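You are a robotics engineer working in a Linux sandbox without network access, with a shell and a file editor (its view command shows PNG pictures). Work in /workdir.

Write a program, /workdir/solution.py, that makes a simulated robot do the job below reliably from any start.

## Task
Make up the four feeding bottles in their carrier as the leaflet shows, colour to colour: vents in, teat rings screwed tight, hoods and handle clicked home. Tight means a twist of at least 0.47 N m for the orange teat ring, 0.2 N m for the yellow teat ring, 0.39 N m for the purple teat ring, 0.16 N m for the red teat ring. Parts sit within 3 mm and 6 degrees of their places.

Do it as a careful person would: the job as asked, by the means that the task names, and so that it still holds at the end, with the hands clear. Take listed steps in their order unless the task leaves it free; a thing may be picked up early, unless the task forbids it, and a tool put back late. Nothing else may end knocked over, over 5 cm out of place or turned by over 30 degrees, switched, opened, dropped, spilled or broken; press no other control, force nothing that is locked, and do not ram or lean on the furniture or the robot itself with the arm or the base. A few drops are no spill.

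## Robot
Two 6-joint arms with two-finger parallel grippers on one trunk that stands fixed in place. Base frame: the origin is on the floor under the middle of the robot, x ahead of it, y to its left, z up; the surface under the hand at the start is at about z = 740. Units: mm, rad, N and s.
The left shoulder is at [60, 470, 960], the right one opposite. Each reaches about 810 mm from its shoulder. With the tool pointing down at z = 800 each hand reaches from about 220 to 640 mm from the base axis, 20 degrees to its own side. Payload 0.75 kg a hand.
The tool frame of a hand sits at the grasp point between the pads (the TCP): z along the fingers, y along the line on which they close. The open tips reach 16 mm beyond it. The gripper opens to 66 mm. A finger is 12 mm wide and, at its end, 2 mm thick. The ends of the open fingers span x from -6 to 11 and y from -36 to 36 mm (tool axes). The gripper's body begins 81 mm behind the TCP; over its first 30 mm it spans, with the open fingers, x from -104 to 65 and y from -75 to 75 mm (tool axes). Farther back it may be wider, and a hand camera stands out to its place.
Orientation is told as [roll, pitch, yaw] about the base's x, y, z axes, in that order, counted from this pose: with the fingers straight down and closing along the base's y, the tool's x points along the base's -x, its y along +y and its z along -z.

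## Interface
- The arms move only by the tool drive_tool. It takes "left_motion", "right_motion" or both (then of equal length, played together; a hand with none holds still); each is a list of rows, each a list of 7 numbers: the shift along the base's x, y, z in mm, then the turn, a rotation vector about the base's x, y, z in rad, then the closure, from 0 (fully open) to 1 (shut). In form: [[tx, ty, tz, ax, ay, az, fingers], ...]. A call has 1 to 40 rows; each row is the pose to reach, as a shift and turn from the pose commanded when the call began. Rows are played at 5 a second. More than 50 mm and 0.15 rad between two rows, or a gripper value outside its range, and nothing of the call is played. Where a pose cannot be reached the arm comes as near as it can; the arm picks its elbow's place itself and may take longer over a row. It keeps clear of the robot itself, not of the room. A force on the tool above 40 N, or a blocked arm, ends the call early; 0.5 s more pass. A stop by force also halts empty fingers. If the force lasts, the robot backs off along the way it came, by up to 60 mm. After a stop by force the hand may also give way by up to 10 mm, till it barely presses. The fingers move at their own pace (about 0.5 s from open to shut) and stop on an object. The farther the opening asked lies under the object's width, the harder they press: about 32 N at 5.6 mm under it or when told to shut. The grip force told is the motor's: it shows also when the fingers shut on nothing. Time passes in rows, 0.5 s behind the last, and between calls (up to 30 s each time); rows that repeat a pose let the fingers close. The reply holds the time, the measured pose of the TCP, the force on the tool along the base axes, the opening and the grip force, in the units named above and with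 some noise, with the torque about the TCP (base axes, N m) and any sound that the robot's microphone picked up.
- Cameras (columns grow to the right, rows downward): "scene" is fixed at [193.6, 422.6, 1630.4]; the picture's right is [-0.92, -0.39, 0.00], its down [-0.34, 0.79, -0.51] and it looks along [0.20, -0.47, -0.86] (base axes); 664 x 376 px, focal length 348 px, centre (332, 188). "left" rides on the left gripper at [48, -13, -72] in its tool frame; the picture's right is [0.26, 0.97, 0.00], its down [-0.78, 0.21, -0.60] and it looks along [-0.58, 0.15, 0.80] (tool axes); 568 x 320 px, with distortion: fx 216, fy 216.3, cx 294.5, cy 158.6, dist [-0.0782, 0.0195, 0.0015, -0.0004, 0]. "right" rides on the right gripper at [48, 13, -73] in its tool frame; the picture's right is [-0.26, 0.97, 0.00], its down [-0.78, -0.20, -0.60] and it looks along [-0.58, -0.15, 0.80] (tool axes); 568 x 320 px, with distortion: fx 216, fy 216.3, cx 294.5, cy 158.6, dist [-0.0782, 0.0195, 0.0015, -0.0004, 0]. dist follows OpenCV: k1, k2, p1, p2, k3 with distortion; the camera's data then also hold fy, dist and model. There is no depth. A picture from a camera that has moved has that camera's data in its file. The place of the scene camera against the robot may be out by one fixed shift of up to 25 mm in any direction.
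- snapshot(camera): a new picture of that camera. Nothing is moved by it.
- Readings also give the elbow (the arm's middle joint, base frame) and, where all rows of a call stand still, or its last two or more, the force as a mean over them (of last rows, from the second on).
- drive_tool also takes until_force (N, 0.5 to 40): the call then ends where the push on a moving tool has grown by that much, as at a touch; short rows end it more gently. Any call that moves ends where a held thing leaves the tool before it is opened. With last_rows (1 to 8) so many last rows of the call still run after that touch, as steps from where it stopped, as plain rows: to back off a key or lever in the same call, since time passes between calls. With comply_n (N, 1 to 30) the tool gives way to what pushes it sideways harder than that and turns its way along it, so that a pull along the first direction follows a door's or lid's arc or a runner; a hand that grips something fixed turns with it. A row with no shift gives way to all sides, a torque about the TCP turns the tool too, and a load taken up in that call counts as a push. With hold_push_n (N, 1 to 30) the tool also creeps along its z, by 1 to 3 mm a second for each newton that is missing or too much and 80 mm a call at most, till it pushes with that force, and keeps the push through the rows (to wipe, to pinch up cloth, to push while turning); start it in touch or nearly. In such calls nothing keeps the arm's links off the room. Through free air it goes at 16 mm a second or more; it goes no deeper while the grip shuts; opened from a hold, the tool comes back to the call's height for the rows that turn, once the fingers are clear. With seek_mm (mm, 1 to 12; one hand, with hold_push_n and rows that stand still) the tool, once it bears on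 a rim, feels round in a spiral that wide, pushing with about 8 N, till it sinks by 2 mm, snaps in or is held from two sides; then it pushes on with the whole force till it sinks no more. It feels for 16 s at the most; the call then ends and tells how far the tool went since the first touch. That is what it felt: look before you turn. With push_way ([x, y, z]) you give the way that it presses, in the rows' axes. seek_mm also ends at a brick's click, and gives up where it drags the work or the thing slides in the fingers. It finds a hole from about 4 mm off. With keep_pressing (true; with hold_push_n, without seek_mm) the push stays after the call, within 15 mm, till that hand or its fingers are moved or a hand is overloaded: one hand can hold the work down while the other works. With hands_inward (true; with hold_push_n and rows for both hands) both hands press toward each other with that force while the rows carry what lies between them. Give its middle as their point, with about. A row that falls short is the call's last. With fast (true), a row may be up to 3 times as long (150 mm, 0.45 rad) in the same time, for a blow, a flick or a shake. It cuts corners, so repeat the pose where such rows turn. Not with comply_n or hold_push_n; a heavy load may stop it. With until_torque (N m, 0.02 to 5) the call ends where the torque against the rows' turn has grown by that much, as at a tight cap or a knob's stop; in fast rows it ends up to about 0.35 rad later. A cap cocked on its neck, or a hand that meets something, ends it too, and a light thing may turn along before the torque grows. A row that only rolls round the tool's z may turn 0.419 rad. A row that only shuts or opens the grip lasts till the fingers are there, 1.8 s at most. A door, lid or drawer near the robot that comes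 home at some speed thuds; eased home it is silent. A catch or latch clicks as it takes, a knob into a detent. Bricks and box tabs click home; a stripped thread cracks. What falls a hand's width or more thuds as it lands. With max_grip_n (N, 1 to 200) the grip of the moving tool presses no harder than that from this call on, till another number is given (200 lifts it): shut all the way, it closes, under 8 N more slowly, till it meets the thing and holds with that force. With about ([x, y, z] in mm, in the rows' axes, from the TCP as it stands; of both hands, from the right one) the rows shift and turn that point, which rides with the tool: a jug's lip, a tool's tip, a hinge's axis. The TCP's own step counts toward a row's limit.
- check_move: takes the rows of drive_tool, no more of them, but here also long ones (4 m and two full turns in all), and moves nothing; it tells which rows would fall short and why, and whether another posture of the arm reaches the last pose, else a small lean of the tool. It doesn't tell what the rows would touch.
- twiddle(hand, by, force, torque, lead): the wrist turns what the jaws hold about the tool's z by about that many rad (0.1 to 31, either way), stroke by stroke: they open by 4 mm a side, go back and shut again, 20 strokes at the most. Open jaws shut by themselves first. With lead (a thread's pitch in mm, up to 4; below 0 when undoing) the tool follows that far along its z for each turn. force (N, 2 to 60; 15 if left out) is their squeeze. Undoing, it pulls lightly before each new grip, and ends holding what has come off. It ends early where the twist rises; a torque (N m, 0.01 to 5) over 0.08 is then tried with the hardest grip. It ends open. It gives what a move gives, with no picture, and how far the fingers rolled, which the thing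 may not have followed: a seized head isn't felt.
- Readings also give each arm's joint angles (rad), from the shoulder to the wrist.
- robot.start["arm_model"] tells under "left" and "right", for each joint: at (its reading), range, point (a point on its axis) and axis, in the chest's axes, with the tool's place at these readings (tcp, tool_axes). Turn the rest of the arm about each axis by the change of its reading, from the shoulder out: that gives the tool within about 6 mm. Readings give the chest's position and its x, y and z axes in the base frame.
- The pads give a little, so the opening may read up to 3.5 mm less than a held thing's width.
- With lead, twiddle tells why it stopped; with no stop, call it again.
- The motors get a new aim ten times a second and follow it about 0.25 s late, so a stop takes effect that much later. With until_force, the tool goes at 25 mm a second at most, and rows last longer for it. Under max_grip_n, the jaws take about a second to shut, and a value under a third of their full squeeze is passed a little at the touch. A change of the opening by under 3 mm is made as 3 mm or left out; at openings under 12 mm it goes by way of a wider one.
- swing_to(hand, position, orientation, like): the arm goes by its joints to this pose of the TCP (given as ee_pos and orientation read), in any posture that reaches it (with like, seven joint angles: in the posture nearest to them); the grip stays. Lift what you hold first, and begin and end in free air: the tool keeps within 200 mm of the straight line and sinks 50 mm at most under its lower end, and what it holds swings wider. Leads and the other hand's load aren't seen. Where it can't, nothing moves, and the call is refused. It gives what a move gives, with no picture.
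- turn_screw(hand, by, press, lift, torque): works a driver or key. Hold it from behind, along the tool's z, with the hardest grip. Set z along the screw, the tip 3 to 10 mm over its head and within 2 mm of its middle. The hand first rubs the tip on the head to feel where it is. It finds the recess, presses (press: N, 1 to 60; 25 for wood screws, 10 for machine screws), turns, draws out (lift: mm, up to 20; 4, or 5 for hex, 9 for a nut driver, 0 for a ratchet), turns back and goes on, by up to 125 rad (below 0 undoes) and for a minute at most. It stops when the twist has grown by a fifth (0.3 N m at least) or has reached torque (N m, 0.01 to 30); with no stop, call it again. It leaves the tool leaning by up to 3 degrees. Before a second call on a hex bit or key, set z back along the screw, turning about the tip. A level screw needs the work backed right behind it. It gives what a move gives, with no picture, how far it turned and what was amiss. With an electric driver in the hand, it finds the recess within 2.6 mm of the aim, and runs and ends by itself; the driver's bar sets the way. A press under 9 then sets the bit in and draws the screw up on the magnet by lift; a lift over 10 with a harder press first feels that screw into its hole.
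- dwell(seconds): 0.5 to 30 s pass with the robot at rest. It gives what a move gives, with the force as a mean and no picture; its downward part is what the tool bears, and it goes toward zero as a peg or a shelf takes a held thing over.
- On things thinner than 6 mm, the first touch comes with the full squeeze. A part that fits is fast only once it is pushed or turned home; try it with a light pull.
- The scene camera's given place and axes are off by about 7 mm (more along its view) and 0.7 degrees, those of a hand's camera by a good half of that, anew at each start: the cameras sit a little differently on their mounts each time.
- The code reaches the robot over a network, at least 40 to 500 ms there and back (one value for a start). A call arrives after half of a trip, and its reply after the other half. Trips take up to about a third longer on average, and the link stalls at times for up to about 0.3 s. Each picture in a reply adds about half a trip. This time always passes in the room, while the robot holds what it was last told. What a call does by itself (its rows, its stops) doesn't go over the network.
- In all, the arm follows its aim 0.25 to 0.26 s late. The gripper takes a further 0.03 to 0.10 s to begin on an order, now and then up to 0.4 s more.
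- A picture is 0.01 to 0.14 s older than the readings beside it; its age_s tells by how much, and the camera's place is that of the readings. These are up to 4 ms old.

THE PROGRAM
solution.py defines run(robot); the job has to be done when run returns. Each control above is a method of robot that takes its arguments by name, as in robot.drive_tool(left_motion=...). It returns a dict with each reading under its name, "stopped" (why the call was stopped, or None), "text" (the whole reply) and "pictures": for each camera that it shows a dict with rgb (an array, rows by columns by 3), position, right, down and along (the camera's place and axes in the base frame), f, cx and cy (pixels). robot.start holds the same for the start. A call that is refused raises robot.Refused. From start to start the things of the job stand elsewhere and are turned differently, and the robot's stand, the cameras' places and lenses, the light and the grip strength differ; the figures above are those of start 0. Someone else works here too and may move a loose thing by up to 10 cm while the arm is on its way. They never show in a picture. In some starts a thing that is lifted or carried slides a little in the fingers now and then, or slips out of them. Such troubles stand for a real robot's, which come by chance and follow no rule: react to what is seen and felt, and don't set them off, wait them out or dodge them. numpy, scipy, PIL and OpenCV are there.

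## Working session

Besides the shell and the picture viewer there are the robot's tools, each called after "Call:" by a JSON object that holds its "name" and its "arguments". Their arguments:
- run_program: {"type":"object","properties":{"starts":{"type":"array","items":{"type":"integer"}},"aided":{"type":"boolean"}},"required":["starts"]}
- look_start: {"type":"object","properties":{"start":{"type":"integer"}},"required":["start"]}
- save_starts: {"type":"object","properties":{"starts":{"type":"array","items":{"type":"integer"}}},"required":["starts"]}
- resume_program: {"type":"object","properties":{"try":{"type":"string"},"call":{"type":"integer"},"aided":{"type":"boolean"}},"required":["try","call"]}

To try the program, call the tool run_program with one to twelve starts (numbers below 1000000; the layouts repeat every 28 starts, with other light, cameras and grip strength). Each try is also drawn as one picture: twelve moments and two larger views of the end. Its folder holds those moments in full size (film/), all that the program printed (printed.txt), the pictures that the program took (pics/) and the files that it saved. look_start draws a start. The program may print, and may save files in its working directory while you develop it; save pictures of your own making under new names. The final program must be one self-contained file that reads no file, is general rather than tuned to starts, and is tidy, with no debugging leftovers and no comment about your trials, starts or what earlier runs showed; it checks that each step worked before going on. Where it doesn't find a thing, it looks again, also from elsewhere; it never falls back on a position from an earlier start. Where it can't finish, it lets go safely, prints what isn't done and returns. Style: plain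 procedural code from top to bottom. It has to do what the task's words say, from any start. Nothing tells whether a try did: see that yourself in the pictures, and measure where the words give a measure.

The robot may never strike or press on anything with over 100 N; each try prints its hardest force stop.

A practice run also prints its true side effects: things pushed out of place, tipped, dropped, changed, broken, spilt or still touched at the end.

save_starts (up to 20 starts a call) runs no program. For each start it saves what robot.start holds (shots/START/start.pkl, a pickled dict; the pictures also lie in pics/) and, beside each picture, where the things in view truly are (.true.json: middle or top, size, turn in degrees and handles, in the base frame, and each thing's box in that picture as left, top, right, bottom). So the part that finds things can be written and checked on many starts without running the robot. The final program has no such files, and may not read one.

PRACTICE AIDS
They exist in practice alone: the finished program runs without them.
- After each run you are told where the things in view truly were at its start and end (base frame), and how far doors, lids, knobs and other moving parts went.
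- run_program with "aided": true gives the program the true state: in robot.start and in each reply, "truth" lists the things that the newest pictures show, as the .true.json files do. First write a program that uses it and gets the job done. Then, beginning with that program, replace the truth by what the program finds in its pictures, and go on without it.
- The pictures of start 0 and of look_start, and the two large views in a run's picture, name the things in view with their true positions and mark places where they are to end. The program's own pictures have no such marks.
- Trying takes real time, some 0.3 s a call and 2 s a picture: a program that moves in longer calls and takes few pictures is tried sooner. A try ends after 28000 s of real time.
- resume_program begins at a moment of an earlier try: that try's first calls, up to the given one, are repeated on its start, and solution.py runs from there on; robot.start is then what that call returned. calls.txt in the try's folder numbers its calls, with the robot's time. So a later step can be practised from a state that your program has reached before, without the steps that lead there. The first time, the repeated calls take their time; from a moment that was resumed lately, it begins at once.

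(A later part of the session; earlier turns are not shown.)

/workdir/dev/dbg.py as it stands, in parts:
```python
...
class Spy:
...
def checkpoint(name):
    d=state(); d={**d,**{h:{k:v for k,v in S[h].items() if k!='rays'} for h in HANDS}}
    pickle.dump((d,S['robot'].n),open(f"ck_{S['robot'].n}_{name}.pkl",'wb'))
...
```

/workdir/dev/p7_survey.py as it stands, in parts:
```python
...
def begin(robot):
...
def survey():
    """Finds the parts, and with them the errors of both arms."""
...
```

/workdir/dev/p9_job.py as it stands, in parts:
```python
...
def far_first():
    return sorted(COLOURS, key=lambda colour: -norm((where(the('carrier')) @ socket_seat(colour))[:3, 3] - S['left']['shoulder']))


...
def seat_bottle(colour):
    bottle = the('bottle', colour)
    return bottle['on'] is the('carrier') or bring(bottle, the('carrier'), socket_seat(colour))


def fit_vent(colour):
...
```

```bash
cd /workdir; cat dev/p5_plan.py dev/p6_motion.py dev/p7_survey.py
```

```text
# ---------------------------------------------------------------- room to move

# Balls (x, y, z, radius) in the tool's axes; a finger's y counts from its pad.
FINGER = np.array([(0, 1.2, 14.5, 2), (6.5, 1.2, 14.5, 2), (-1.5, 2.5, 8, 3), (7, 2.5, 8, 3), (-2.5, 4.5, 0, 4.8), (7, 4.5, 0, 4.8),
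                   (-4.5, 7.5, -10, 7), (8, 7.5, -10, 7), (-7, 11, -22, 9), (10, 11, -22, 9), (-11, 15, -36, 11), (13, 15, -36, 11),
                   (-13, 16, -52, 13), (14, 16, -52, 13)])
PALM = np.array([(x, y, -87, 20) for x in (-8, 8) for y in range(-60, 61, 24)]
                + [(x, y, z, 17) for x, z in ((-96.5, -110.8), (-78.3, -119.2)) for y in (-10, 10)]
                + [(-52, 0, -120, 16), (-18, 0, -118, 27), (5, 0, -120, 27), (0, 0, -155, 31), (0, 0, -185, 33), (0, 0, -205, 34)])
LENS = np.array([(53, 15, -81, 15), (35, 10, -87, 10)])
LEVERS = np.array([450, 450, 400, 150, 200, 110])
AZIMUTHS = np.radians(np.arange(0, 360, 5))
BACK = 60.0


def solids_of(some):
    rows = [np.zeros((0, 9))]
    for thing in some:
        T = where(thing)
        rows.append(np.c_[apply(T, thing['bulk'][:, :3]), thing['bulk'][:, 3:6] @ T[:3, :3].T, thing['bulk'][:, 6:]])
    return np.concatenate(rows)


def load_balls(hand):
    """Balls, in the tool's axes, that line what the hand holds."""
    balls = [np.zeros((0, 4))]
    for row in solids_of(family(held_by(hand)) if held_by(hand) else []):
        axes, r = swing(UP, row[3:6]), min(row[6], 8.0)
        around = [heading(a) * (row[6] - r) for a in np.arange(0, 6.28, 0.785 if row[6] > 10 else 7)]
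        along = np.linspace(-1, 1, 2 + int(row[7] / 12)) * max(row[7] - 0.7 * r, 0)
        X = np.array([row[:3] + axes @ (out + UP * z) for out in around for z in along])
        balls.append(np.c_[apply(inverse(tool(hand)), X), np.full(len(X), r)])
    return np.concatenate(balls)


def arm_balls(hand, q, opening, load=np.zeros((0, 4))):
    """The balls of the fingers, the hand, its load and the forearm for a list of postures."""
    fingers = FINGER + np.broadcast_to(opening, len(q))[:, None, None] * np.array([0, 0.5, 0, 0])
    rigid = np.concatenate([PALM, LENS * (1, np.sign(S[hand]['mount'][1, 3]), 1, 1), load])
    balls = np.concatenate([fingers, fingers * (1, -1, 1, 1), np.broadcast_to(rigid, (len(q), *rigid.shape))], 1)
    T = true_tool(hand, q)
    balls[..., :3] = balls[..., :3] @ T[:, :3, :3].transpose(0, 2, 1) + T[:, None, :3, 3]
    elbow, wrist, _ = links(hand, q)
    forearm = wrist[:, None] + np.linspace(0.13, 1, 7)[:, None] * (elbow - wrist)[:, None]
    return np.concatenate([balls, np.concatenate([forearm, np.full((len(q), 7, 1), 35.0)], 2)], 1)


def arm_solids(hand, more=None):
    """The room that an arm takes up now and, with some to spare, in more postures."""
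    balls = arm_balls(hand, S[hand]['q'][None], S[hand]['opening'])[0]
    if more is not None:
        balls = np.concatenate([balls, *arm_balls(hand, np.array(more), OPEN) + (0, 0, 0, 25)])
    return np.c_[balls[:, :3], np.tile((0, 0, 1, 0, 0), (len(balls), 1)), balls[:, 3]]


def solids_but(thing=None):
    return solids_of([t for t in S['things'] if thing is None or not among(t, family(thing))])


def clearance(hand, q, opening, solids, load=np.zeros((0, 4))):
    """For each posture: the least gap to the solids, the table, the leaflet and what may lie beside the trays."""
    balls = arm_balls(hand, q, opening, load)
    X, r = balls[..., :3].reshape(-1, 3), balls[..., 3].ravel()
    if 'desk' in S:
        x, y, z = apply(inverse(S['desk']), X).T
        gap = np.minimum.reduce([z, 0.85 * (170 + 0.6 * z - x), np.maximum.reduce([480 - np.abs(y), z - 110, -200 - x])]) - r
    else:
        gap = X[:, 2] - TRAY - 200 - r
    reach = np.hypot(solids[:, 6], solids[:, 7]) + solids[:, 8] + 30
    for row, size in zip(solids, reach):
        near = np.nonzero((np.abs(X[:, 0] - row[0]) < size + r) & (np.abs(X[:, 1] - row[1]) < size + r) & (np.abs(X[:, 2] - row[2]) < size + r))[0]
        if len(near):
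            d = X[near] - row[:3]
            along = d @ row[3:6]
            a, b = np.sqrt(np.maximum((d * d).sum(1) - along ** 2, 0)) - row[6], np.abs(along) - row[7]
            distance = np.hypot(np.maximum(a, 0), np.maximum(b, 0)) + np.minimum(np.maximum(a, b), 0) - row[8] - r[near]
            gap[near] = np.minimum(gap[near], distance)
    return np.minimum(gap.reshape(len(q), -1).min(1), 30)


def strain(q):
    """How awkward a posture is; infinite where it leaves no room for corrections."""
    _, shoulder, elbow, forearm, wrist, roll = np.moveaxis(q, -1, 0)
    good = (shoulder < 1.15) & (elbow > 0.55) & (elbow < 2.85) & (np.abs(forearm) < 2.6) & (np.abs(roll) < 2.8)
    good &= (wrist > -1.7) & (wrist < 2.08) & (np.abs(wrist) > 0.25)
    return np.where(good, 2 * ramp(elbow, 0.9, 0.5) + ramp(np.abs(wrist), 0.6, 0.2) + 0.15 * forearm ** 2 + 0.05 * roll ** 2, np.inf)


def postures(hand, lines):
    """For lines of tool poses: the joint angles along each on the better side of the wrist, and the strain."""
    q = np.array([joints_for(hand, lines, side) for side in (1, -1)])
    cost = np.where(np.abs(q - q[:, :, :1]).max((2, 3)) < 0.9, strain(q).max(2), np.inf)
    return q[cost.argmin(0), np.arange(len(lines))], cost.min(0)


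def backed(T, by):
    return shifted(T, -by * T[..., :3, 2])


def lift_for(thing, pose):
    """How far a thing at this pose has to rise to be free of what it stands in."""
    if pose[2, 2] < 0.9:
        return 45.0
    rows = solids_but(thing)
    around = (np.abs(rows[:, 5]) > 0.9) & (np.linalg.norm(rows[:, :2] - pose[:2, 3], axis=1) < rows[:, 6] + 3)
    return max([25.0, *(rows[around, 2] + rows[around, 7] - pose[2, 3] + 12)])


def rate(hand, thing, pose, tools, wide, width):
    """The cost of taking or leaving a thing at a pose, for each tool pose (in its axes), and the postures of its lines."""
    T, lift = pose @ tools, lift_for(thing, pose)
    lines = np.stack([backed(T, BACK * k / 3) for k in range(4)] + [shifted(T, UP * lift * k / 3) for k in (1, 2, 3)], 1)
    q, cost = postures(hand, lines)
    wide, width = np.broadcast_to(wide, len(T)), np.broadcast_to(width, len(T))
    actual = thing['on'], thing['pose']
    thing['on'], thing['pose'] = None, pose
    with_it, without = solids_but(), solids_but(thing)
    thing['on'], thing['pose'] = actual
    gap = np.full(len(T), 30.0)
    for k in range(7):
        good = np.nonzero(np.isfinite(cost) & (gap > 0.3))[0]
        if len(good):
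            here = clearance(hand, q[good, k], wide[good] if k < 4 else width[good], with_it if k < 4 else without)
            gap[good] = np.minimum(gap[good], here)
    return np.where(gap > 0.3, cost + 8 * np.exp(-np.maximum(gap, 0) / 3), np.inf), q


def route(hand, goal):
    """Postures through which the arm gets to the goal without touching anything; None if there are none."""
    start, held = S[hand]['q'], held_by(hand)
    solids, load = np.concatenate([solids_but(held), arm_solids(OTHER[hand])]), load_balls(hand)
    opening = S[hand]['opening'] if held else max(S[hand]['opening'], OPEN * (1 - S[hand]['closure']))
    ends = np.array([start, goal])
    given = clearance(hand, ends, opening, solids, load) - 1.5
    axis = held['pose'][:3, 2] if held else UP
    level = min(true_tool(hand, ends)[:, 2, :3] @ axis) - 0.35 if held and held['kind'] == 'bottle' else -2
    nodes = [start, goal]
    for q in ends:
        T = true_tool(hand, q)
        inward = unit((S[hand]['shoulder'] - T[:3, 3]) * (1, 1, 0))
        for rise, back in ((50, 0), (100, 0), (170, 0), (80, 50), (170, 80), (260, 120)):
            nodes.append(joints_for(hand, shifted(T, UP * rise + inward * back), q[4]))
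    nodes += [joints_for(hand, grasp_pose(S[hand]['shoulder'] + 330 * heading(S[hand]['sign'] * q[0]) + UP * 130, S[hand]['sign'] * q[0], 0.3), 1)
              for q in ends]
    nodes = nodes[:2] + [q for q in nodes[2:] if np.isfinite(strain(q))]

    def is_free(a, b, margin):
        q = np.linspace(a, b, 2 + int(norm((b - a) * LEVERS) / 18))
        need = np.minimum(margin, (given + 0.2 * np.linalg.norm((q[:, None] - ends) * LEVERS, axis=2)).min(1))
        return (clearance(hand, q, opening, solids, load) >= need).all() and (true_tool(hand, q)[:, 2, :3] @ axis >= level).all()

    random = np.random.default_rng(0)
    for margin, extra in ((20, 0), (18, 25), (10, 25), (4, 0)):
        more = [nodes[random.integers(len(nodes))] + random.normal(0, 0.35, 6) * (0.5, 0.5, 0.7, 1.5, 1, 2) for _ in range(4 * extra)]
        nodes += [q for q in more if np.isfinite(strain(q)) and clearance(hand, q[None], opening, solids, load)[0] > margin][:extra]
        lengths = np.linalg.norm((np.array(nodes)[:, None] - nodes) * LEVERS, axis=2) + 60
        checked = set()
        for _ in range(90):
            distance, before = dijkstra(lengths, indices=1, return_predecessors=True)
            if not np.isfinite(distance[0]):
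                break
            path = [0]
            while path[-1] != 1:
                path.append(before[path[-1]])
            for a, b in zip(path, path[1:]):
                if (a, b) not in checked and not is_free(nodes[a], nodes[b], margin):
                    lengths[a, b] = lengths[b, a] = np.inf
                    break
                checked.add((a, b))
            else:
                return [nodes[k] for k in path[1:]]
    return None


def tool_axes(azimuth, tilt, flip=0):
    """The fingers close level; they point down and, by tilt, toward the azimuth. The camera is behind unless flipped."""
    return rot_z(azimuth) @ rot_y(-np.asarray(tilt)) @ DOWN_TOOL @ rot_z(np.pi * np.asarray(flip))


def grasp_pose(point, azimuth, tilt):
    return frame(point, tool_axes(azimuth, tilt))


def viewpoint(hand, target, distance, direction, others=None):
    """A posture from which the camera has the target in the open part of its picture, about along the direction."""
    azimuth, tilt, flip = (a.ravel() for a in np.meshgrid(AZIMUTHS[::3], np.radians(np.arange(-30, 81, 10)), (0, 1)))
    R, mount = tool_axes(azimuth, tilt, flip), S[hand]['mount']
    ray = mount[:3, :3] @ unit((0, -0.36, 1))
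    solids = np.concatenate([solids_but(held_by(hand)), arm_solids(OTHER[hand], others)])
    for scale in (1, 1.25, 1.55):
        q, cost = postures(hand, frame(target - R @ (mount[:3, 3] + scale * distance * ray), R)[:, None])
        q = q[:, 0]
        cost = cost + 6 * np.arccos(np.clip(R @ ray @ unit(direction), -1, 1)) + 0.3 * np.abs(q - S[hand]['q']).sum(1)
        order = np.argsort(cost)[:min(60, np.isfinite(cost).sum())]
        free = order[clearance(hand, q[order], OPEN, solids, load_balls(hand)) > 25] if len(order) else order
        if len(free):
            return q[free[0]]
    return None


# ---------------------------------------------------------------- moving

STIFFNESS = np.array([43.0, 250.0, 230.0, 40.0, 40.0, 10.0])


def sag(hand, q):
    """How far gravity pulls each joint from its command."""
    upper, fore = np.sin(q[1] + S[hand]['bend']), np.sin(q[1] + q[2])
    out, side, _ = rot_z(-S[hand]['sign'] * q[0]) @ forward(hand, q)[:3, 2]
    return np.array([0, 17.5 * upper + 9.3 * fore + 5.1 * out, 10.4 * fore + 3 * out, 12 * side * fore * S[hand]['sign'], 5 * out, 0]) / 1000


def slack(hand, q):
    """How far friction lets each joint stand behind its command."""
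    return np.array([0.0062, 0.004 + 0.44 * abs(sag(hand, q)[1]), 0.0092, 0.0033, 0.003, 0.0048])


def give(hand, q, force):
    """The lead of the command at which the tool presses with a force."""
    here = forward(hand, q)[:3, 3]
    return np.array([(forward(hand, q + step)[:3, 3] - here) @ force for step in np.eye(6) * 1e-3]) / STIFFNESS


def between(A, B, share):
    return nudged(A, twist(A, B) * share)


def track(hand, waypoints, step):
    """Joint readings, one set for each row, that lead the true tool along straight lines through the waypoints."""
    A, path = tool(hand), [S[hand]['q']]
    for B in waypoints:
        d = twist(A, B)
        n = int(max(1, np.ceil(norm(d[:3]) / step), np.ceil(norm(d[3:]) * CRAD / 0.12)))
        for k in range(1, n + 1):
            path.append(joints_for(hand, between(A, B, k / n), path[-1][4]))
        A = B
    return path[1:]


def aims_for(hand, path):
    """The commands that make the joints follow a path: each leads its joint by the slack."""
    q, aims = S[hand]['q'], []
    lag = np.clip(S[hand]['lag'], -1.6 * slack(hand, q), 1.6 * slack(hand, q))
    for target in path:
        way = np.where(np.abs(target - q) > 0.0012, np.sign(target - q), 0)
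        near = np.abs(target - S[hand]['q']) < 0.012
        lag = np.where(way != 0, way * np.maximum(0.9 * slack(hand, target), way * lag * near), lag)
        q = np.where(way != 0, target, q)
        aims.append(q + lag - sag(hand, q))
    return aims


def command(hand):
    arm = S[hand]
    return arm['q'] + arm['lag'] - sag(hand, arm['q'])


def paced(hand, aims):
    """The aims with as many put between them as the rows' limits ask for."""
    rows = [command(hand)]
    for aim in aims:
        start, n = rows[-1], 1
        while True:
            steps = start + np.linspace(0, 1, n + 1)[:, None] * (aim - start)
            poses = forward(hand, steps)
            d = np.array([twist(A, B) for A, B in zip(poses, poses[1:])])
            only_rolls = np.abs(aim - start)[:5].max() < 0.004
            if np.linalg.norm(d[:, :3], axis=1).max() < 48 and np.linalg.norm(d[:, 3:], axis=1).max() < (40 if only_rolls else 14.5):
                break
            n += 1
        rows.extend(steps[1:])
    return rows[1:]


def drive(hand, aims, **options):
    aims = paced(hand, aims)
    for k in range(0, len(aims), 40):
        commands = {h: command(h) for h in HANDS}
        now = forward(hand, commands[hand])
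        rows = [[*map(float, twist(now, forward(hand, q)) * np.repeat([1, CRAD], 3)), S[hand]['closure']] for q in aims[k:k + 40]]
        reply = take_readings(S['robot'].drive_tool(**{hand + '_motion': rows}, **options))
        commands[hand] = aims[k:k + 40][-1]
        for h in HANDS:
            S[h]['lag'] = commands[h] - S[h]['q'] + sag(h, S[h]['q'])
        if reply['stopped']:
            S[hand]['lag'] = np.zeros(6)
            break
    return reply


def follow(hand, path, free=True, **options):
    """Leads the joints through postures. In free air each joint that moved is known to trail by its slack."""
    arm = S[hand]
    last = path[-1] - ([arm['q']] + path)[-2]
    reply = drive(hand, aims_for(hand, path + path[-1:]), **options)
    if free and not reply['stopped']:
        arm['lag'] += 0.4 * (np.abs(last) > 0.006) * (np.sign(last) * slack(hand, arm['q']) - arm['lag'])
    return not reply['stopped']


def move(hand, *waypoints, step=25.0, **options):
    path = track(hand, waypoints, step)
    limits = S[hand]['limits']
    return follow(hand, [np.clip(q, limits[:, 0] + (0.03, 0.03, 0.25, 0.03, 0.03, 0.03), limits[:, 1] - 0.03) for q in path], **options)


def settle(hand, T, within=0.8, tries=3):
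    for _ in range(tries):
        d = twist(tool(hand), T)
        if (norm(d[:3]) < within and norm(d[3:]) < within) or not move(hand, T):
            break


def set_opening(hand, opening):
    """The opening that the fingers take with the next move."""
    S[hand]['closure'] = float(np.clip(1 - opening / OPEN, 0, 1))


def set_grip(hand, opening, **options):
    set_opening(hand, opening)
    return drive(hand, [command(hand)], **options)


def travel(hand, goal):
    """Takes the arm to a posture on a free way."""
    if goal is None:
        return False
    path = route(hand, goal)
    if path is None:
        return False
    return follow(hand, [q for q in path for _ in range(2)][:-1])


def outward(hand, point):
    d = point - S[hand]['shoulder']
    return np.arctan2(d[1], d[0])


def view_from(hand, target, distance, turn=0.0, lean=0.5, others=None):
    """Looks at a point from a distance; the sight line leans away from the shoulder and is turned about the vertical."""
    direction = heading(outward(hand, target) + turn) * np.sin(lean) - UP * np.cos(lean)
    arrived = travel(hand, viewpoint(hand, np.asarray(target, float), distance, direction, others))
    if arrived:
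        look(hand)
    return arrived


# ---------------------------------------------------------------- getting to know the table

def begin(robot):
    start = robot.start
    S.clear()
    S.update(robot=robot, things=[], P=np.diag(np.tile(ARM_SIGMA, 2) ** 2))
    for hand in HANDS:
        S[hand] = make_arm(start, hand)
        S[hand]['mount'] = inverse(read_pose(start, hand)) @ picture_pose(start['pictures'][hand])
    take_readings(start)


def middle_of(kinds, otherwise):
    places = [where(t)[:3, 3] for kind in kinds for t in things(kind) if not t['lost']]
    return np.r_[np.mean(places, 0)[:2] if places else otherwise, TRAY + 30]


def missing(kinds):
    return [kind for colour in COLOURS + (None,) for kind in wanted_kinds(colour) if kind in kinds]


def add_tray(side, kinds):
    """Lays a tray under the rows of parts that stand on it."""
    rows = [np.array([where(t)[:3, 3] for t in things(kind)]) for kind in kinds]
    along = np.linalg.svd(np.concatenate([row - row.mean(0) for row in rows]))[2][0]
    R = rot_z(np.arctan2(-along[0] * np.sign(along[1]), abs(along[1])))
    middle = np.mean([row.mean(0) - R[:, 0] * ROWS[kind] for row, kind in zip(rows, kinds)], 0)
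    return add_thing('tray', side, frame((*middle[:2], TRAY), R), np.zeros(6))


def survey():
    """Finds the parts, and with them the errors of both arms."""
    groups = {'left': ('bottle', 'vent'), 'right': ('ring', 'hood', 'handle')}
    for sweep in range(4):
        for hand in HANDS[::-1]:
            side = S[hand]['shoulder'][1] / abs(S[hand]['shoulder'][1])
            if sweep and not missing(groups[hand] + ('socket',)):
                continue
            wander = np.random.default_rng(sweep).uniform(-1, 1, 3) * (sweep > 0)
            for kinds, y, turn, lean in ((groups[hand], 280, 0.0, 0.4), (groups[hand], 280, 0.8, 0.55), (groups[hand], 280, -0.8, 0.3),
                                         (('carrier',), 20, -0.4, 0.5), (('carrier',), 20, 0.5, 0.8), (groups[hand], 280, 0.2, 0.75)):
                target = middle_of(kinds, (450, side * y + 20)) + 60 * wander * (1, 1, 0)
                view_from(hand, target, 360, side * turn + wander[2], lean)
        if not missing(set(RESTS) - {'vent'}):
            break
    else:
        return False
    trays = [where(add_tray('left', ('bottle',))), where(add_tray('right', ('ring', 'hood')))]
    across = trays[0][:3, 3] - trays[1][:3, 3]
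    S['desk'] = frame((*where(the('carrier'))[:2, 3], TRAY), rot_z(np.arctan2(-across[0], across[1]) + 0.05))
    return True


def nearer_hand(point):
    return min(HANDS, key=lambda hand: norm(S[hand]['shoulder'] - point))


def rest(hand):
    """Takes a hand up and to its own side."""
    shoulder = S[hand]['shoulder']
    inward = -0.35 * np.sign(shoulder[1])
    return travel(hand, joints_for(hand, grasp_pose(shoulder + 290 * heading(inward) + UP * 110, inward, 0.25), 1))


def search(found, near):
    """Looks round a point and then over the whole table, till found() says that it is enough."""
    sweep = [apply(S['desk'], (x, y, 20)) for x in (-20, 130, -110) for y in (0, 220, -220, 440, -440)]
    stops = [(near, turn, lean) for turn, lean in ((0, 0.3), (1.0, 0.6), (-1.0, 0.6))]
    stops += [(point, turn, 0.35) for turn in (0, 1.2) for point in sorted(sweep, key=lambda p: norm(p - near))]
    for point, turn, lean in stops:
        if found():
            break
        hand = nearer_hand(point)
        if norm(tool(OTHER[hand])[:3, 3] - point) < 300:
            rest(OTHER[hand])
        view_from(hand, np.r_[point[:2], TRAY + 40], 320, turn, lean)
    return found()
```

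```bash
cd /workdir; cat dev/p8_carry.py dev/p9_job.py dev/dbg.py dev/x9.py dev/mk.sh
```

```text
# ---------------------------------------------------------------- taking and placing

# Grips: height on the thing's axis, depth beyond the TCP, width there, opening beforehand, tilts of the hand in degrees.
GRIPS = {'bottle': [(106, 10, 36, 58, range(0, 61, 10)), (70, 4, 49.6, 66, range(0, 61, 15)), (74, 3, 49.6, 66, [88])],
         'capped': [(106, 10, 47, 66, range(0, 61, 10)), (70, 4, 49.6, 66, range(30, 61, 15)), (74, 3, 49.6, 66, [88])],
         'vent': [(73, 8, 35.8, 52, range(0, 101, 10))],
         'ring': [(7, 10.5, 47, 64, range(0, 101, 10))],
         'hood': [(14, 8, 45, 60, range(0, 131, 10))],
         'handle': [(187, 8, 16, 40, range(0, 71, 10)), (100, 5, 14, 40, [75, 90])]}
LEEWAY = {'bottle': (3.5, 4), 'vent': (3.5, 7), 'ring': (3, 5), 'hood': (3, 6), 'handle': (3, 6)}


def grips_of(thing):
    """Rows of: height, depth, width, opening, tilt, flip."""
    kind = 'capped' if thing['kind'] == 'bottle' and any(t['kind'] == 'ring' for t in riders(thing)) else thing['kind']
    return np.array([(*grip[:4], np.radians(tilt), flip) for grip in GRIPS[kind] for tilt in grip[4] for flip in (0, 1) if tilt or not flip])


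def grip_poses(thing):
    """The tool's pose in the thing's axes, for each grip and azimuth."""
    height, depth, _, _, tilt, flip = grips_of(thing).T[..., None]
    R = tool_axes(AZIMUTHS, tilt, flip)
    pad = 0.0 if thing['kind'] == 'ring' else 3.0
    return frame(UP * height[..., None] - pad * R[..., 0] - depth[..., None] * R[..., 2], R)


def grip_costs(hand, thing, pose):
    """The cost of taking or leaving the thing at a pose, for each grip and azimuth."""
    grips, tools = grips_of(thing), grip_poses(thing)
    if norm(pose[:3, 3] - S[hand]['shoulder']) > 900:
        return np.full(tools.shape[:2], np.inf)
    wide, width = (np.repeat(grips[:, k], len(AZIMUTHS)) for k in (3, 2))
    cost = rate(hand, thing, pose, tools.reshape(-1, 4, 4), wide, width)[0].reshape(tools.shape[:2])
    T = pose @ tools
    cost = cost + 0.8 * np.arccos(np.clip(-T[..., 2, 2], -1, 1)) + 12 * np.abs(T[..., 2, 1]) * (pose[2, 2] < 0.9)
    if thing['kind'] == 'handle':
        cost[(grips[:, :1] > 180) & (np.abs(np.sin(AZIMUTHS)) > 0.01)] = np.inf
    return cost


def leaving_costs(hand, thing, pose):
    """The same for a place where the thing may be turned as suits the arm."""
    cost = grip_costs(hand, thing, pose)
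    if thing['kind'] == 'handle':
        return np.minimum(cost, np.roll(cost, len(AZIMUTHS) // 2, 1))
    return np.broadcast_to(cost.min(1, keepdims=True), cost.shape)


def spots_for(thing):
    """Free places where a thing can stand while it is gripped anew."""
    spots = []
    for tray in things('tray'):
        if thing['kind'] in ('vent', 'handle'):
            places = PEGS[tray['colour']] if (tray['colour'] == 'left') == (thing['kind'] == 'vent') else []
        else:
            places = [(x, y) for x in ((50, 0) if tray['colour'] == 'left' else (-62, 15)) for y in (-99, -66, 0, 66, 99)]
        spots += [shifted(where(tray), where(tray)[:3, :2] @ xy) for xy in places]
    rows = solids_of([t for t in S['things'] if t['kind'] != 'tray' and not among(t, family(thing))])
    size = np.where(np.abs(rows[:, 5]) > 0.9, rows[:, 6], np.hypot(rows[:, 6], rows[:, 7]))
    return [T for T in spots if (np.linalg.norm(rows[:, :2] - T[:2, 3], axis=1) > size + thing['bulk'][:, 6].max() + 6).all()]


def holding(hand):
    """Whether the fingers still have the thing; if not, it counts as lost below the hand."""
    thing = held_by(hand)
    if thing is not None and S[hand]['opening'] < thing['width'] - 7:
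        pose = where(thing)
        put(thing, None, frame((*pose[:2, 3], TRAY)), standing(30))
        thing['lost'] = True
    return held_by(hand) is not None


def make_room(hand, lines, watch=None):
    """Takes the other arm out of the way of these postures, if need be to where it can watch a point."""
    other = OTHER[hand]
    clear = clearance(other, S[other]['q'][None], OPEN, arm_solids(hand, lines))[0] > 5
    if watch is None or held_by(other):
        return clear or rest(other)
    Y = apply(inverse(true_camera(other, S[other]['q'])), watch)
    if clear and norm(Y) < 480 and abs(Y[0]) < 0.6 * Y[2] and -0.62 < Y[1] / Y[2] < -0.15:
        return True
    return view_from(other, watch, 370, 0.0, 0.95, lines) or clear or rest(other)


def pick(hand, thing, grip, azimuth):
    """Takes a thing with one of its grips and lifts it free."""
    height, _, width, wide = grips_of(thing)[grip, :4]
    G = grip_poses(thing)[grip, azimuth]
    planned = where(thing)
    lines = rate(hand, thing, planned, G[None], wide, width)[1][0]
    set_opening(hand, wide)
    if not (make_room(hand, lines[[0, 3, 6]]) and travel(hand, lines[3])):
        return False
    for back in (BACK, 22):
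        loosen(thing, doubt(thing, 3 if back == BACK else 1))
        look(hand)
        if thing['lost'] or norm(twist(planned @ G, where(thing) @ G)[:3]) > 12:
            move(hand, backed(tool(hand), BACK - back))
            return False
        T = backed(where(thing) @ G, 22 * (back == BACK))
        if not move(hand, T, step=20):
            return False
        settle(hand, T, 1.0, 2)
    lift, before = lift_for(thing, where(thing)), where(thing)
    set_grip(hand, 0)
    if abs(S[hand]['opening'] - width + 1.5) > 5:
        set_grip(hand, wide)
        move(hand, backed(tool(hand), BACK))
        loosen(thing, doubt(thing, 10))
        look(hand)
        return False
    pose = inverse(tool(hand)) @ before
    point, axis = apply(pose, UP * height), pose[:3, 2]
    R = swing(axis, axis * (1, 0, 1)) @ pose[:3, :3]
    if thing['on'] is not None:
        loosen(root_of(thing), doubt(root_of(thing), 1.5))
    put(thing, hand, tool(hand) @ frame(point * (1, 0, 1) - R[:, 2] * height, R), IN_HAND * 0.6)
    thing.update(grip=(grip, azimuth), width=width, wide=wide)
    move(hand, shifted(tool(hand), UP * lift), step=12)
    if holding(hand):
        look(hand)
    return holding(hand)


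def root_of(thing):
    return root_of(thing['on']) if isinstance(thing['on'], dict) else thing


def let_go(hand, on, pose, sigma):
    thing = held_by(hand)
    set_grip(hand, thing['wide'])
    put(thing, on, pose, sigma)
    move(hand, backed(tool(hand), BACK), step=15)


def hover(hand, on, seat):
    """Brings the held thing over its seat. Gives the tool's pose as a function of the thing's height over the seat."""
    thing, goal = held_by(hand), base_pose(on) @ seat
    turns = frame(R=rot_z(np.array([0, np.pi]) if thing['kind'] == 'handle' else AZIMUTHS))
    cost, lines = rate(hand, thing, goal, turns @ inverse(thing['pose']), thing['wide'], thing['width'])
    k = (cost + 0.2 * np.abs(lines[:, 0] - S[hand]['q']).sum(1)).argmin()
    if np.isfinite(cost[k]) and make_room(hand, lines[k, [0, 3, 6]], on and goal[:3, 3] + UP * 50):
        if travel(hand, lines[k, 6]) and holding(hand):
            return lambda height: shifted(base_pose(on) @ seat @ turns[k], UP * height) @ inverse(thing['pose'])
    return None


def aim_at(hand, aim, height, on):
    """Looks with both hands and sets the held thing right at a height over its seat."""
    thing = held_by(hand)
    loosen(thing, IN_HAND * 0.7)
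    loosen(root_of(on), doubt(root_of(on), 1.5))
    for _ in range(3):
        before = aim(height)
        look(OTHER[hand])
        look(hand)
        if root_of(on)['lost'] or not holding(hand) or norm(twist(before, aim(height))[:3]) > 25:
            return False
        off = twist(tool(hand), aim(height))
        settle(hand, aim(height))
        if norm(off[:2]) < 3 and norm(off[3:5]) < 2:
            break
    return holding(hand)


def lower(hand, aim, height, step=6):
    """Lowers the held thing; tells whether it got there."""
    moved = move(hand, aim(height), step=step, free=False)
    return moved and tool(hand)[2, 3] - aim(height)[2, 3] < 4.5


def place(hand, on, seat):
    """Puts the held thing on a seat, which is given in the axes of the thing that it goes on, or on a free spot."""
    thing = held_by(hand)
    entry = lift_for(thing, base_pose(on) @ seat) - 12
    last = 3.0 if thing['kind'] == 'vent' else -0.5
    aim = hover(hand, on, seat)
    if aim is None:
        return False
    for _ in range(3):
        if on is None:
            look(hand)
            settle(hand, aim(entry + 6), 1.2, 2)
        elif not aim_at(hand, aim, entry + 7, on):
            return False
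        if lower(hand, aim, max(entry - 9, last)) and holding(hand) and lower(hand, aim, last, 10):
            if not holding(hand):
                return False
            settle(hand, aim(last), 1.5, 1)
            pose = where(thing)
            pose = frame((*pose[:2, 3], seat[2, 3]), swing(pose[:3, 2], UP) @ pose[:3, :3]) if on is None else aim(0) @ thing['pose']
            let_go(hand, on, pose, standing(2) if on is None else np.array([1.0, 1.0, 2.0, 2.0, 2.0, 0]))
            if on is not None:
                loosen(root_of(on), doubt(root_of(on), 1.5))
            return True
        move(hand, aim(entry + 10), step=12)
        if not holding(hand):
            return False
    return False


def best_grip(costs):
    """The cost, hand, grip and azimuth of the cheapest entry."""
    return min(((cost.min(), hand, *np.unravel_index(cost.argmin(), cost.shape)) for hand, cost in costs.items()), key=lambda o: o[0])


def best_detour(thing, first, wanted):
    """The cheapest way by a spot: its cost, the first hand, grip and azimuth, and the spot."""
    best = (np.inf,)
    hands = [hand for hand in HANDS if np.isfinite(first[hand]).any() or np.isfinite(wanted[hand]).any()]
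    for spot in spots_for(thing):
        there = {hand: leaving_costs(hand, thing, spot) for hand in hands}
        onward = best_grip({hand: there[hand] + wanted[hand] for hand in hands})[0]
        cost, *how = best_grip({hand: there[hand] + first[hand] for hand in hands})
        best = min(best, (cost + onward + 3, *how, spot), key=lambda o: o[0])
    return best


def take(thing, wanted):
    """Gets a thing into a hand with a grip for which wanted(hand) tells a finite cost; gives that hand."""
    refused = {hand: np.zeros(grip_poses(thing).shape[:2]) for hand in HANDS}
    for _ in range(8):
        if thing['on'] in HANDS:
            holding(thing['on'])
        if thing['lost'] and not search(lambda: not thing['lost'], where(thing)[:3, 3]):
            return None
        onward = {hand: wanted(hand) for hand in HANDS}
        if thing['on'] in HANDS:
            first = {hand: refused[hand] + np.inf for hand in HANDS}
            first[thing['on']][thing['grip']] = 0
        else:
            first = {hand: grip_costs(hand, thing, where(thing)) + refused[hand] + (np.inf if held_by(hand) else 0) for hand in HANDS}
        plan = (*best_grip({hand: first[hand] + onward[hand] for hand in HANDS}), None)
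        if plan[0] > 9 and not (thing['on'] in HANDS and np.isfinite(plan[0])):
            plan = min(plan, best_detour(thing, first, onward), key=lambda o: o[0])
        if not np.isfinite(plan[0]):
            return None
        _, hand, grip, azimuth, spot = plan
        if thing['on'] != hand and not pick(hand, thing, grip, azimuth):
            refused[hand][grip, np.arange(azimuth - 2, azimuth + 3) % len(AZIMUTHS)] += 1
        elif spot is None:
            return hand
        elif place(hand, None, spot):
            look(hand)
    return None


def confirm(thing, seat, hand):
    """Looks whether a thing sits on its seat; if not, it counts as loose."""
    seen = 0
    for k, (viewer, turn) in enumerate(((hand, None), (OTHER[hand], None), (hand, 0.0), (hand, 1.0), (hand, -1.0))):
        if turn is None:
            look(viewer)
        elif not view_from(viewer, apply(where(thing), UP * thing['bulk'][-1, 2]), 220, turn, 0.7):
            continue
        seen += thing['support'] > 0.5
        if seen and k > 0:
            break
    shift, tilt = LEEWAY[thing['kind']]
    top = UP * thing['bulk'][-1, 2]
    if seen and norm(apply(thing['pose'], top) - apply(seat, top)) < shift + 1.5 and abs(thing['pose'][2, 3] - seat[2, 3]) < shift \
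            and np.degrees(angle(thing['pose'][:3, 2], seat[:3, 2])) < tilt:
        pose = frame(seat[:3, 3], swing(thing['pose'][:3, 2], seat[:3, 2]) @ thing['pose'][:3, :3])
        put(thing, thing['on'], base_pose(thing['on']) @ pose, standing(0.7))
        return True
    put(thing, None, where(thing), np.array([4, 4, 3, 5, 5, 0]))
    thing['lost'] = not seen
    return False


def bring(thing, on, seat):
    """Takes a thing from wherever it is and seats it."""
    for _ in range(5):
        if root_of(on)['lost'] and not search(lambda: not root_of(on)['lost'], where(on)[:3, 3]):
            return False
        hand = take(thing, lambda hand: leaving_costs(hand, thing, where(on) @ seat))
        if hand is None:
            return False
        if place(hand, on, seat) and confirm(thing, seat, hand):
            return True
    return False


# ---------------------------------------------------------------- the job

VENT_SEAT = frame((0, 0, 41.5))


def socket_seat(colour):
    return frame((*SOCKETS[colour], 6))


def far_first():
    return sorted(COLOURS, key=lambda colour: -norm((where(the('carrier')) @ socket_seat(colour))[:3, 3] - S['left']['shoulder']))


def part_on(thing, kind):
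    return next((t for t in riders(thing) if t['kind'] == kind), None)


def seat_bottle(colour):
    bottle = the('bottle', colour)
    return bottle['on'] is the('carrier') or bring(bottle, the('carrier'), socket_seat(colour))


def fit_vent(colour):
    bottle = the('bottle', colour)
    for _ in range(3):
        if part_on(bottle, 'vent'):
            break
        loose = lambda: [t for t in things('vent') if not isinstance(t['on'], dict) and not t['lost']]
        if not search(loose, where(the('tray', 'left'))[:3, 3]):
            break
        onward = leaving_costs('left', loose()[0], where(bottle) @ VENT_SEAT)
        costs = [(grip_costs('left', t, where(t)) + np.minimum(onward, 50)).min() - 100 * (t['on'] is not None) for t in loose()]
        bring(loose()[np.argmin(costs)], bottle, VENT_SEAT)
    return part_on(bottle, 'vent') is not None


# ---- dev only
import pickle, time, os, sys, functools
np.set_printoptions(precision=1,suppress=True,linewidth=220)
cv2.setNumThreads(1)
class Spy:
    def __init__(s,r): s.r=r; s.start=r.start; s.Refused=r.Refused; s.n=0; s.truth=r.start.get('truth'); s.t=0
    def __getattr__(s,name):
        def f(**k):
            r=getattr(s.r,name)(**k); s.n+=1
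            if 'time_s' in r: s.t=r['time_s']
            if name=='snapshot': s.truth=r.get('truth'); s.pic=r['pictures']
            else:
                extra=[l for l in r['text'].split('\n') if l and not l.startswith(('left_','right_','chest','time_s','left joints','right joints',' stops so','stops so'))]
                if extra: say('!!',*extra)
            return r
        return f
DEPTH=[0]
def say(*a): print(f"[{S['robot'].n} {S['robot'].t:.0f}]"+' '*DEPTH[0],*a,file=open('log.txt','a'))
def brief(h,tag=''):
    r=S['reply']; T=tool(h)
    say(f"{tag} p={T[:3,3]} F={np.array(r.get(h+'_mean force',r[h+'_ft_force']))} T={r[h+'_torque']} op={r[h+'_opening']} gf={r[h+'_grip_force']}")
def state(): return {k:v for k,v in S.items() if k not in('robot',)}
def checkpoint(name):
    d=state(); d={**d,**{h:{k:v for k,v in S[h].items() if k!='rays'} for h in HANDS}}
    pickle.dump((d,S['robot'].n),open(f"ck_{S['robot'].n}_{name}.pkl",'wb'))
def restore(robot,path):
    d,n=pickle.load(open(path,'rb')); S.clear(); S.update(d); S['robot']=robot; robot.n=n
    if 'left_ee_pos' in robot.start: take_readings(robot.start)
TRUE={'carrier':('bottle carrier',18),'bottle':('banded',56),'ring':('teat ring',28.5),'hood':('hood',24),'vent':('vent',37.2),'handle':('handle',97)}
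FIT=[np.zeros(3)]
def matches():
    for t in S['things']:
        if t['kind'] not in TRUE: continue
        key,h=TRUE[t['kind']]; T=where(t); c=apply(T,(0,0,h))
        cand=[u for u in S['robot'].truth or [] if key in u['name'] and (t['colour'] is None or t['colour'] in u['name'])]
        u=min(cand,key=lambda u:norm(c-u['centre'])) if cand else None
        if u and t['kind']=='vent' and norm(c-u['centre'])>30 and not t['shown']: u=None
        yield t,T,c,u
def errors():
    out=[]; M=list(matches()); A=lambda c:np.array([[1,0,-c[1]/300],[0,1,(c[0]-450)/300]])
    good=[(A(c),(c-u['centre'])[:2]) for t,T,c,u in M if u and t['on'] is None and t['support']>.5 and t['kind']!='vent' and norm(c-u['centre'])<20]
    if good:
        J=np.concatenate([g[0] for g in good]+[np.eye(3)*.7]); r=np.concatenate([g[1] for g in good]+[FIT[0]*.7]); FIT[0]=np.linalg.lstsq(J,r,rcond=None)[0]
    for t,T,c,u in M:
        e=''
        if u:
            d=c-u['centre']-np.r_[A(c)@FIT[0],0]; dt=np.degrees(angle(T[:3,2],UP))-u['tilt']
            if norm(d)>2.2 or abs(dt)>3 or t['on'] in HANDS: e='(%d,%d,%d|%d)'%(*np.round(d),round(dt))
        if (t['shown'] and t['support']<.5) or t['lost'] or (e and (t['on'] in HANDS or t['support']>0 or norm(d)>6)):
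            out.append((t['colour'] or '')[:1]+t['kind'][0].upper()+('a' if t['kind']=='handle' else '')+('*' if t['on'] in HANDS else '')+('!' if t['lost'] else '')+'%d'%min(9,t['support']*10)+e)
    return 'ok%d '%sum(t['support']>=.5 for t in S['things'])+' '.join(out)
def short(a):
    if isinstance(a,dict): return a.get('name','{}')
    if isinstance(a,np.ndarray): return str(a[:3,3]) if a.shape==(4,4) else str(a) if a.size<7 else 'arr'
    if isinstance(a,(tuple,list)): return '('+','.join(short(x) for x in a[:4])+')'
    if callable(a): return 'fn'
    return '%.2f'%a if isinstance(a,float) else str(a)
def trace(name,before=True,ck=False):
    f=globals()[name]
    def g(*a,**k):
        if ck and DEPTH[0]<=ck-1: checkpoint(name)
        if before: say(name,*[short(x) for x in a])
        DEPTH[0]+=1; t=time.process_time()
        try: r=f(*a,**k)
        finally: DEPTH[0]-=1
        if r is False or r is None and name in('route','viewpoint'): say(name,'FAILED',*([] if before else [short(x) for x in a]))
        return r
    globals()[name]=g
_look=look
def look(hand):
    t=time.process_time(); before=pickle.dumps({**state(),**{h:{k:v for k,v in S[h].items() if k!='rays'} for h in HANDS}}); v=_look(hand)
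    p=dict(S['robot'].pic[hand]); p['rgb']=cv2.imencode('.png',p['rgb'])[1]
    os.makedirs('looks',exist_ok=True); pickle.dump((hand,p,before,S['robot'].truth),open(f"looks/{S['robot'].n}.pkl",'wb'))
    say('look',hand[0],'%.1fs'%(time.process_time()-t),errors()); return v
_settle=settle
def settle(hand,T,*a,**k):
    d0=twist(tool(hand),T); n=S['robot'].n; _settle(hand,T,*a,**k); d=twist(tool(hand),T)
    if norm(d[:3])>1.3: say('settle',d0[:3],'->',d,S['robot'].n-n)
for _n in('route','viewpoint'): trace(_n,False)
for _n in('seat_bottle','fit_vent','screw_ring','click_hood','click_handle'):
    if _n in globals(): trace(_n,True,1)
for _n in('pick','place','search','rest','confirm'): trace(_n)
for _n in('hover','aim_at','travel','take','make_room'): trace(_n,False)
_lower=lower
def lower(hand,aim,height,*a):
    r=_lower(hand,aim,height,*a); say('lower %.0f'%height,twist(aim(height),tool(hand))[:3],np.array(S['reply'][hand+'_ft_force']),r); return r
_set_grip=set_grip
def set_grip(hand,o,**k):
    r=_set_grip(hand,o,**k)
    if o==0: say('shut',hand[0],r[hand+'_opening'],r[hand+'_grip_force'])
    return r
_pick=pick
def pick(hand,thing,grip,az):
    g=grips_of(thing)[grip]; say('grip h%.0f tilt %.0f flip %d'%(g[0],np.degrees(g[4]),g[5])); return _pick(hand,thing,grip,az)
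def run(robot):
    robot=Spy(robot); begin(robot); print(survey()); checkpoint('surveyed'); print(time.process_time())
    for h in HANDS: print(h,S[h]['mounted'],S[h]['error'])
    robot.snapshot(camera='scene')
    for t in S['things']: t['shown']=True
    print(errors())
#!/bin/bash
# mk.sh [extra files]: builds solution.py
cd /workdir; cat dev/p[0-9]_*.py "$@" > solution.py; python3 -m py_compile solution.py
```

```bash
cd /workdir; cat dev/dv.py dev/lk.py dev/t26.py dev/mont.py
```

```text
# dev helpers: load the parts into this namespace
import os
os.environ['OMP_NUM_THREADS']='1';os.environ['OPENBLAS_NUM_THREADS']='1'
import glob,pickle,json,time,sys,types
for _f in sorted(glob.glob('/workdir/dev/p[0-9]_*.py')): exec(compile(open(_f).read(),_f,'exec'))
from mont import mont
cv2.setNumThreads(1)
np.set_printoptions(precision=2,suppress=True,linewidth=190)
def fake(start): return types.SimpleNamespace(start=start)
def overlay(view,s=1.15,some=None,hid=False):
    im=cv2.resize((np.clip(view['image'],0,1)[...,::-1]**.8*255).astype(np.uint8),None,fx=s,fy=s,interpolation=cv2.INTER_CUBIC)
    if hid:
        cs,_=cv2.findContours(cv2.resize(view['hidden'],im.shape[1::-1]).round().astype(np.uint8),cv2.RETR_LIST,cv2.CHAIN_APPROX_NONE); cv2.drawContours(im,cs,-1,(255,0,255),1)
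    for thing,points,normal,inner in expected_edges(view,some or S['things']):
        uv=pixels(view,apply(where(thing),points)); f,good,free=find_edges(view,uv,normal,inner,2); r=((uv-f)*normal).sum(1)
        for a,e,g in zip(uv,r,good): cv2.circle(im,tuple(np.int32(((a+.5)*s-.5)*16)),11,(0,0,255) if not g else (0,255,0) if abs(e)<.7 else (255,255,255) if e>0 else (0,0,0),-1,cv2.LINE_AA,4)
    return im

def run_dir(r): return glob.glob(f'/workdir/runs/{r}*')[0] if '_' not in r else '/workdir/runs/'+r.replace('_','_start').replace('startstart','start')
def load_look(r,n):
    hand,p,before,truth=pickle.load(open(f'{run_dir(r)}/looks/{n}.pkl','rb')); p['rgb']=cv2.imdecode(p['rgb'],1)
    S.clear(); S.update(pickle.loads(before)); S['robot']=types.SimpleNamespace(snapshot=lambda camera:dict(pictures={camera:p}),truth=truth,n=n,t=0); return hand,p
def load_ck(r,n):
    d,n=pickle.load(open(glob.glob(f'{run_dir(r)}/ck_{n}_*.pkl')[0],'rb')); S.clear(); S.update(d); S['robot']=types.SimpleNamespace(n=n,t=0,truth=None)
def relook(r,n,s=1.12,hid=False):
    hand,p=load_look(r,n); v=look(hand); im=overlay(v,s,hid=hid); cv2.putText(im,f'{n} {hand}',(4,14),0,.45,(255,255,255)); return v,im
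def sheet(ims,cols=2,name='a'):
    h=max(i.shape[0] for i in ims); w=max(i.shape[1] for i in ims); ims=[np.pad(i,((0,h-i.shape[0]),(0,w-i.shape[1]),(0,0))) for i in ims]
    ims+= [ims[0]*0]*(-len(ims)%cols); cv2.imwrite(f'/workdir/v/{name}.png',np.vstack([np.hstack(ims[k:k+cols]) for k in range(0,len(ims),cols)]))
exec(open('/workdir/dev/dv.py').read())
ims=[]
for n in sys.argv[2:]:
    v,im=relook(sys.argv[1],int(n),1.12 if len(sys.argv)>3 else 2); ims.append(im)
    print(n,[(t['name'],"%.2f"%t["support"],'LOST'*t['lost']) for t in S['things'] if t['shown'] and t['support']<.6])
sheet(ims,2 if len(ims)>1 else 1)
exec(open('/workdir/dev/dv.py').read())
load_ck('019_22',25)
def teleport(t,on,seat): put(t,on,where(on)@seat,standing(.5))
def show(tag,t,on,seat):
    t0=time.time(); o={h:leaving_costs(h,t,where(on)@seat) for h in HANDS}; f={h:grip_costs(h,t,where(t)) for h in HANDS}
    c,h,g,a=best_grip({h:o[h]+f[h] for h in HANDS}); G=grips_of(t)[g]
    print(tag,t['name'],'%.1f'%c,h,G[0],round(np.degrees(G[4])),G[5],'pick %.1f place %.1f'%(f[h][g,a],o[h][g,a]),'%.1fs'%(time.time()-t0),end=' ')
    if c>9: t0=time.time(); d=best_detour(t,f,o); print('detour %.1f'%d[0],d[1:4],'%.1fs'%(time.time()-t0),end='')
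    print(); teleport(t,on,seat)
for c in far_first(): show('B',the('bottle',c),the('carrier'),socket_seat(c))
for c,v in zip(far_first(),sorted(things('vent'),key=lambda t:not upright(t))): show('V%d'%upright(v),v,the('bottle',c),VENT_SEAT)
t0=time.time(); print(len(route('left',joints_for('left',grasp_pose(np.array([400,300,800.]),0,0),1))),time.time()-t0)
import cv2, numpy as np, sys
def mont(files,out,cols=2,scale=1.0,labels=None):
    ims=[]
    for i,f in enumerate(files):
        im=cv2.imread(f) if isinstance(f,str) else f
        if scale!=1: im=cv2.resize(im,None,fx=scale,fy=scale,interpolation=cv2.INTER_CUBIC)
        im=im.copy()
        t=labels[i] if labels else (f[-28:] if isinstance(f,str) else str(i))
        cv2.putText(im,t,(3,14),0,0.45,(0,0,0),3);cv2.putText(im,t,(3,14),0,0.45,(0,255,255),1)
        ims.append(im)
    h=max(i.shape[0] for i in ims);w=max(i.shape[1] for i in ims)
    rows=(len(ims)+cols-1)//cols
    o=np.zeros((rows*h,cols*w,3),np.uint8)
    for k,im in enumerate(ims):
        r,c=divmod(k,cols);o[r*h:r*h+im.shape[0],c*w:c*w+im.shape[1]]=im
    cv2.imwrite(out,o)
if __name__=='__main__':
    mont(sys.argv[4:],sys.argv[1],int(sys.argv[2]),float(sys.argv[3]))
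```

```bash
cd /workdir; cat > dev/x10.py <<'EOF'
def run(robot):
    robot=Spy(robot); begin(robot); ok=survey(); checkpoint('surveyed'); print('survey',ok)
    for c in far_first():
        ok=ok and seat_bottle(c); print('bottle',c,ok,robot.t)
    for c in far_first():
        ok=ok and fit_vent(c); print('vent',c,ok,robot.t)
    checkpoint('end'); print(time.process_time())
EOF
dev/mk.sh dev/dbg.py dev/x10.py; ls start0/pics runs | tail -30
```

```text
runs:
003_start25
004_start25
005_start25
006_start25
006_start26
006_start3
007_start25
008_start25
008_start3
009_start25
010_start25
011_start25
012_start25
013_start25
014_start25
015_start25
016_start25
017_start25
018_start25
019_start0
019_start22

start0/pics:
000_left.json
000_left.png
000_right.json
000_right.png
000_scene.json
000_scene.png
```

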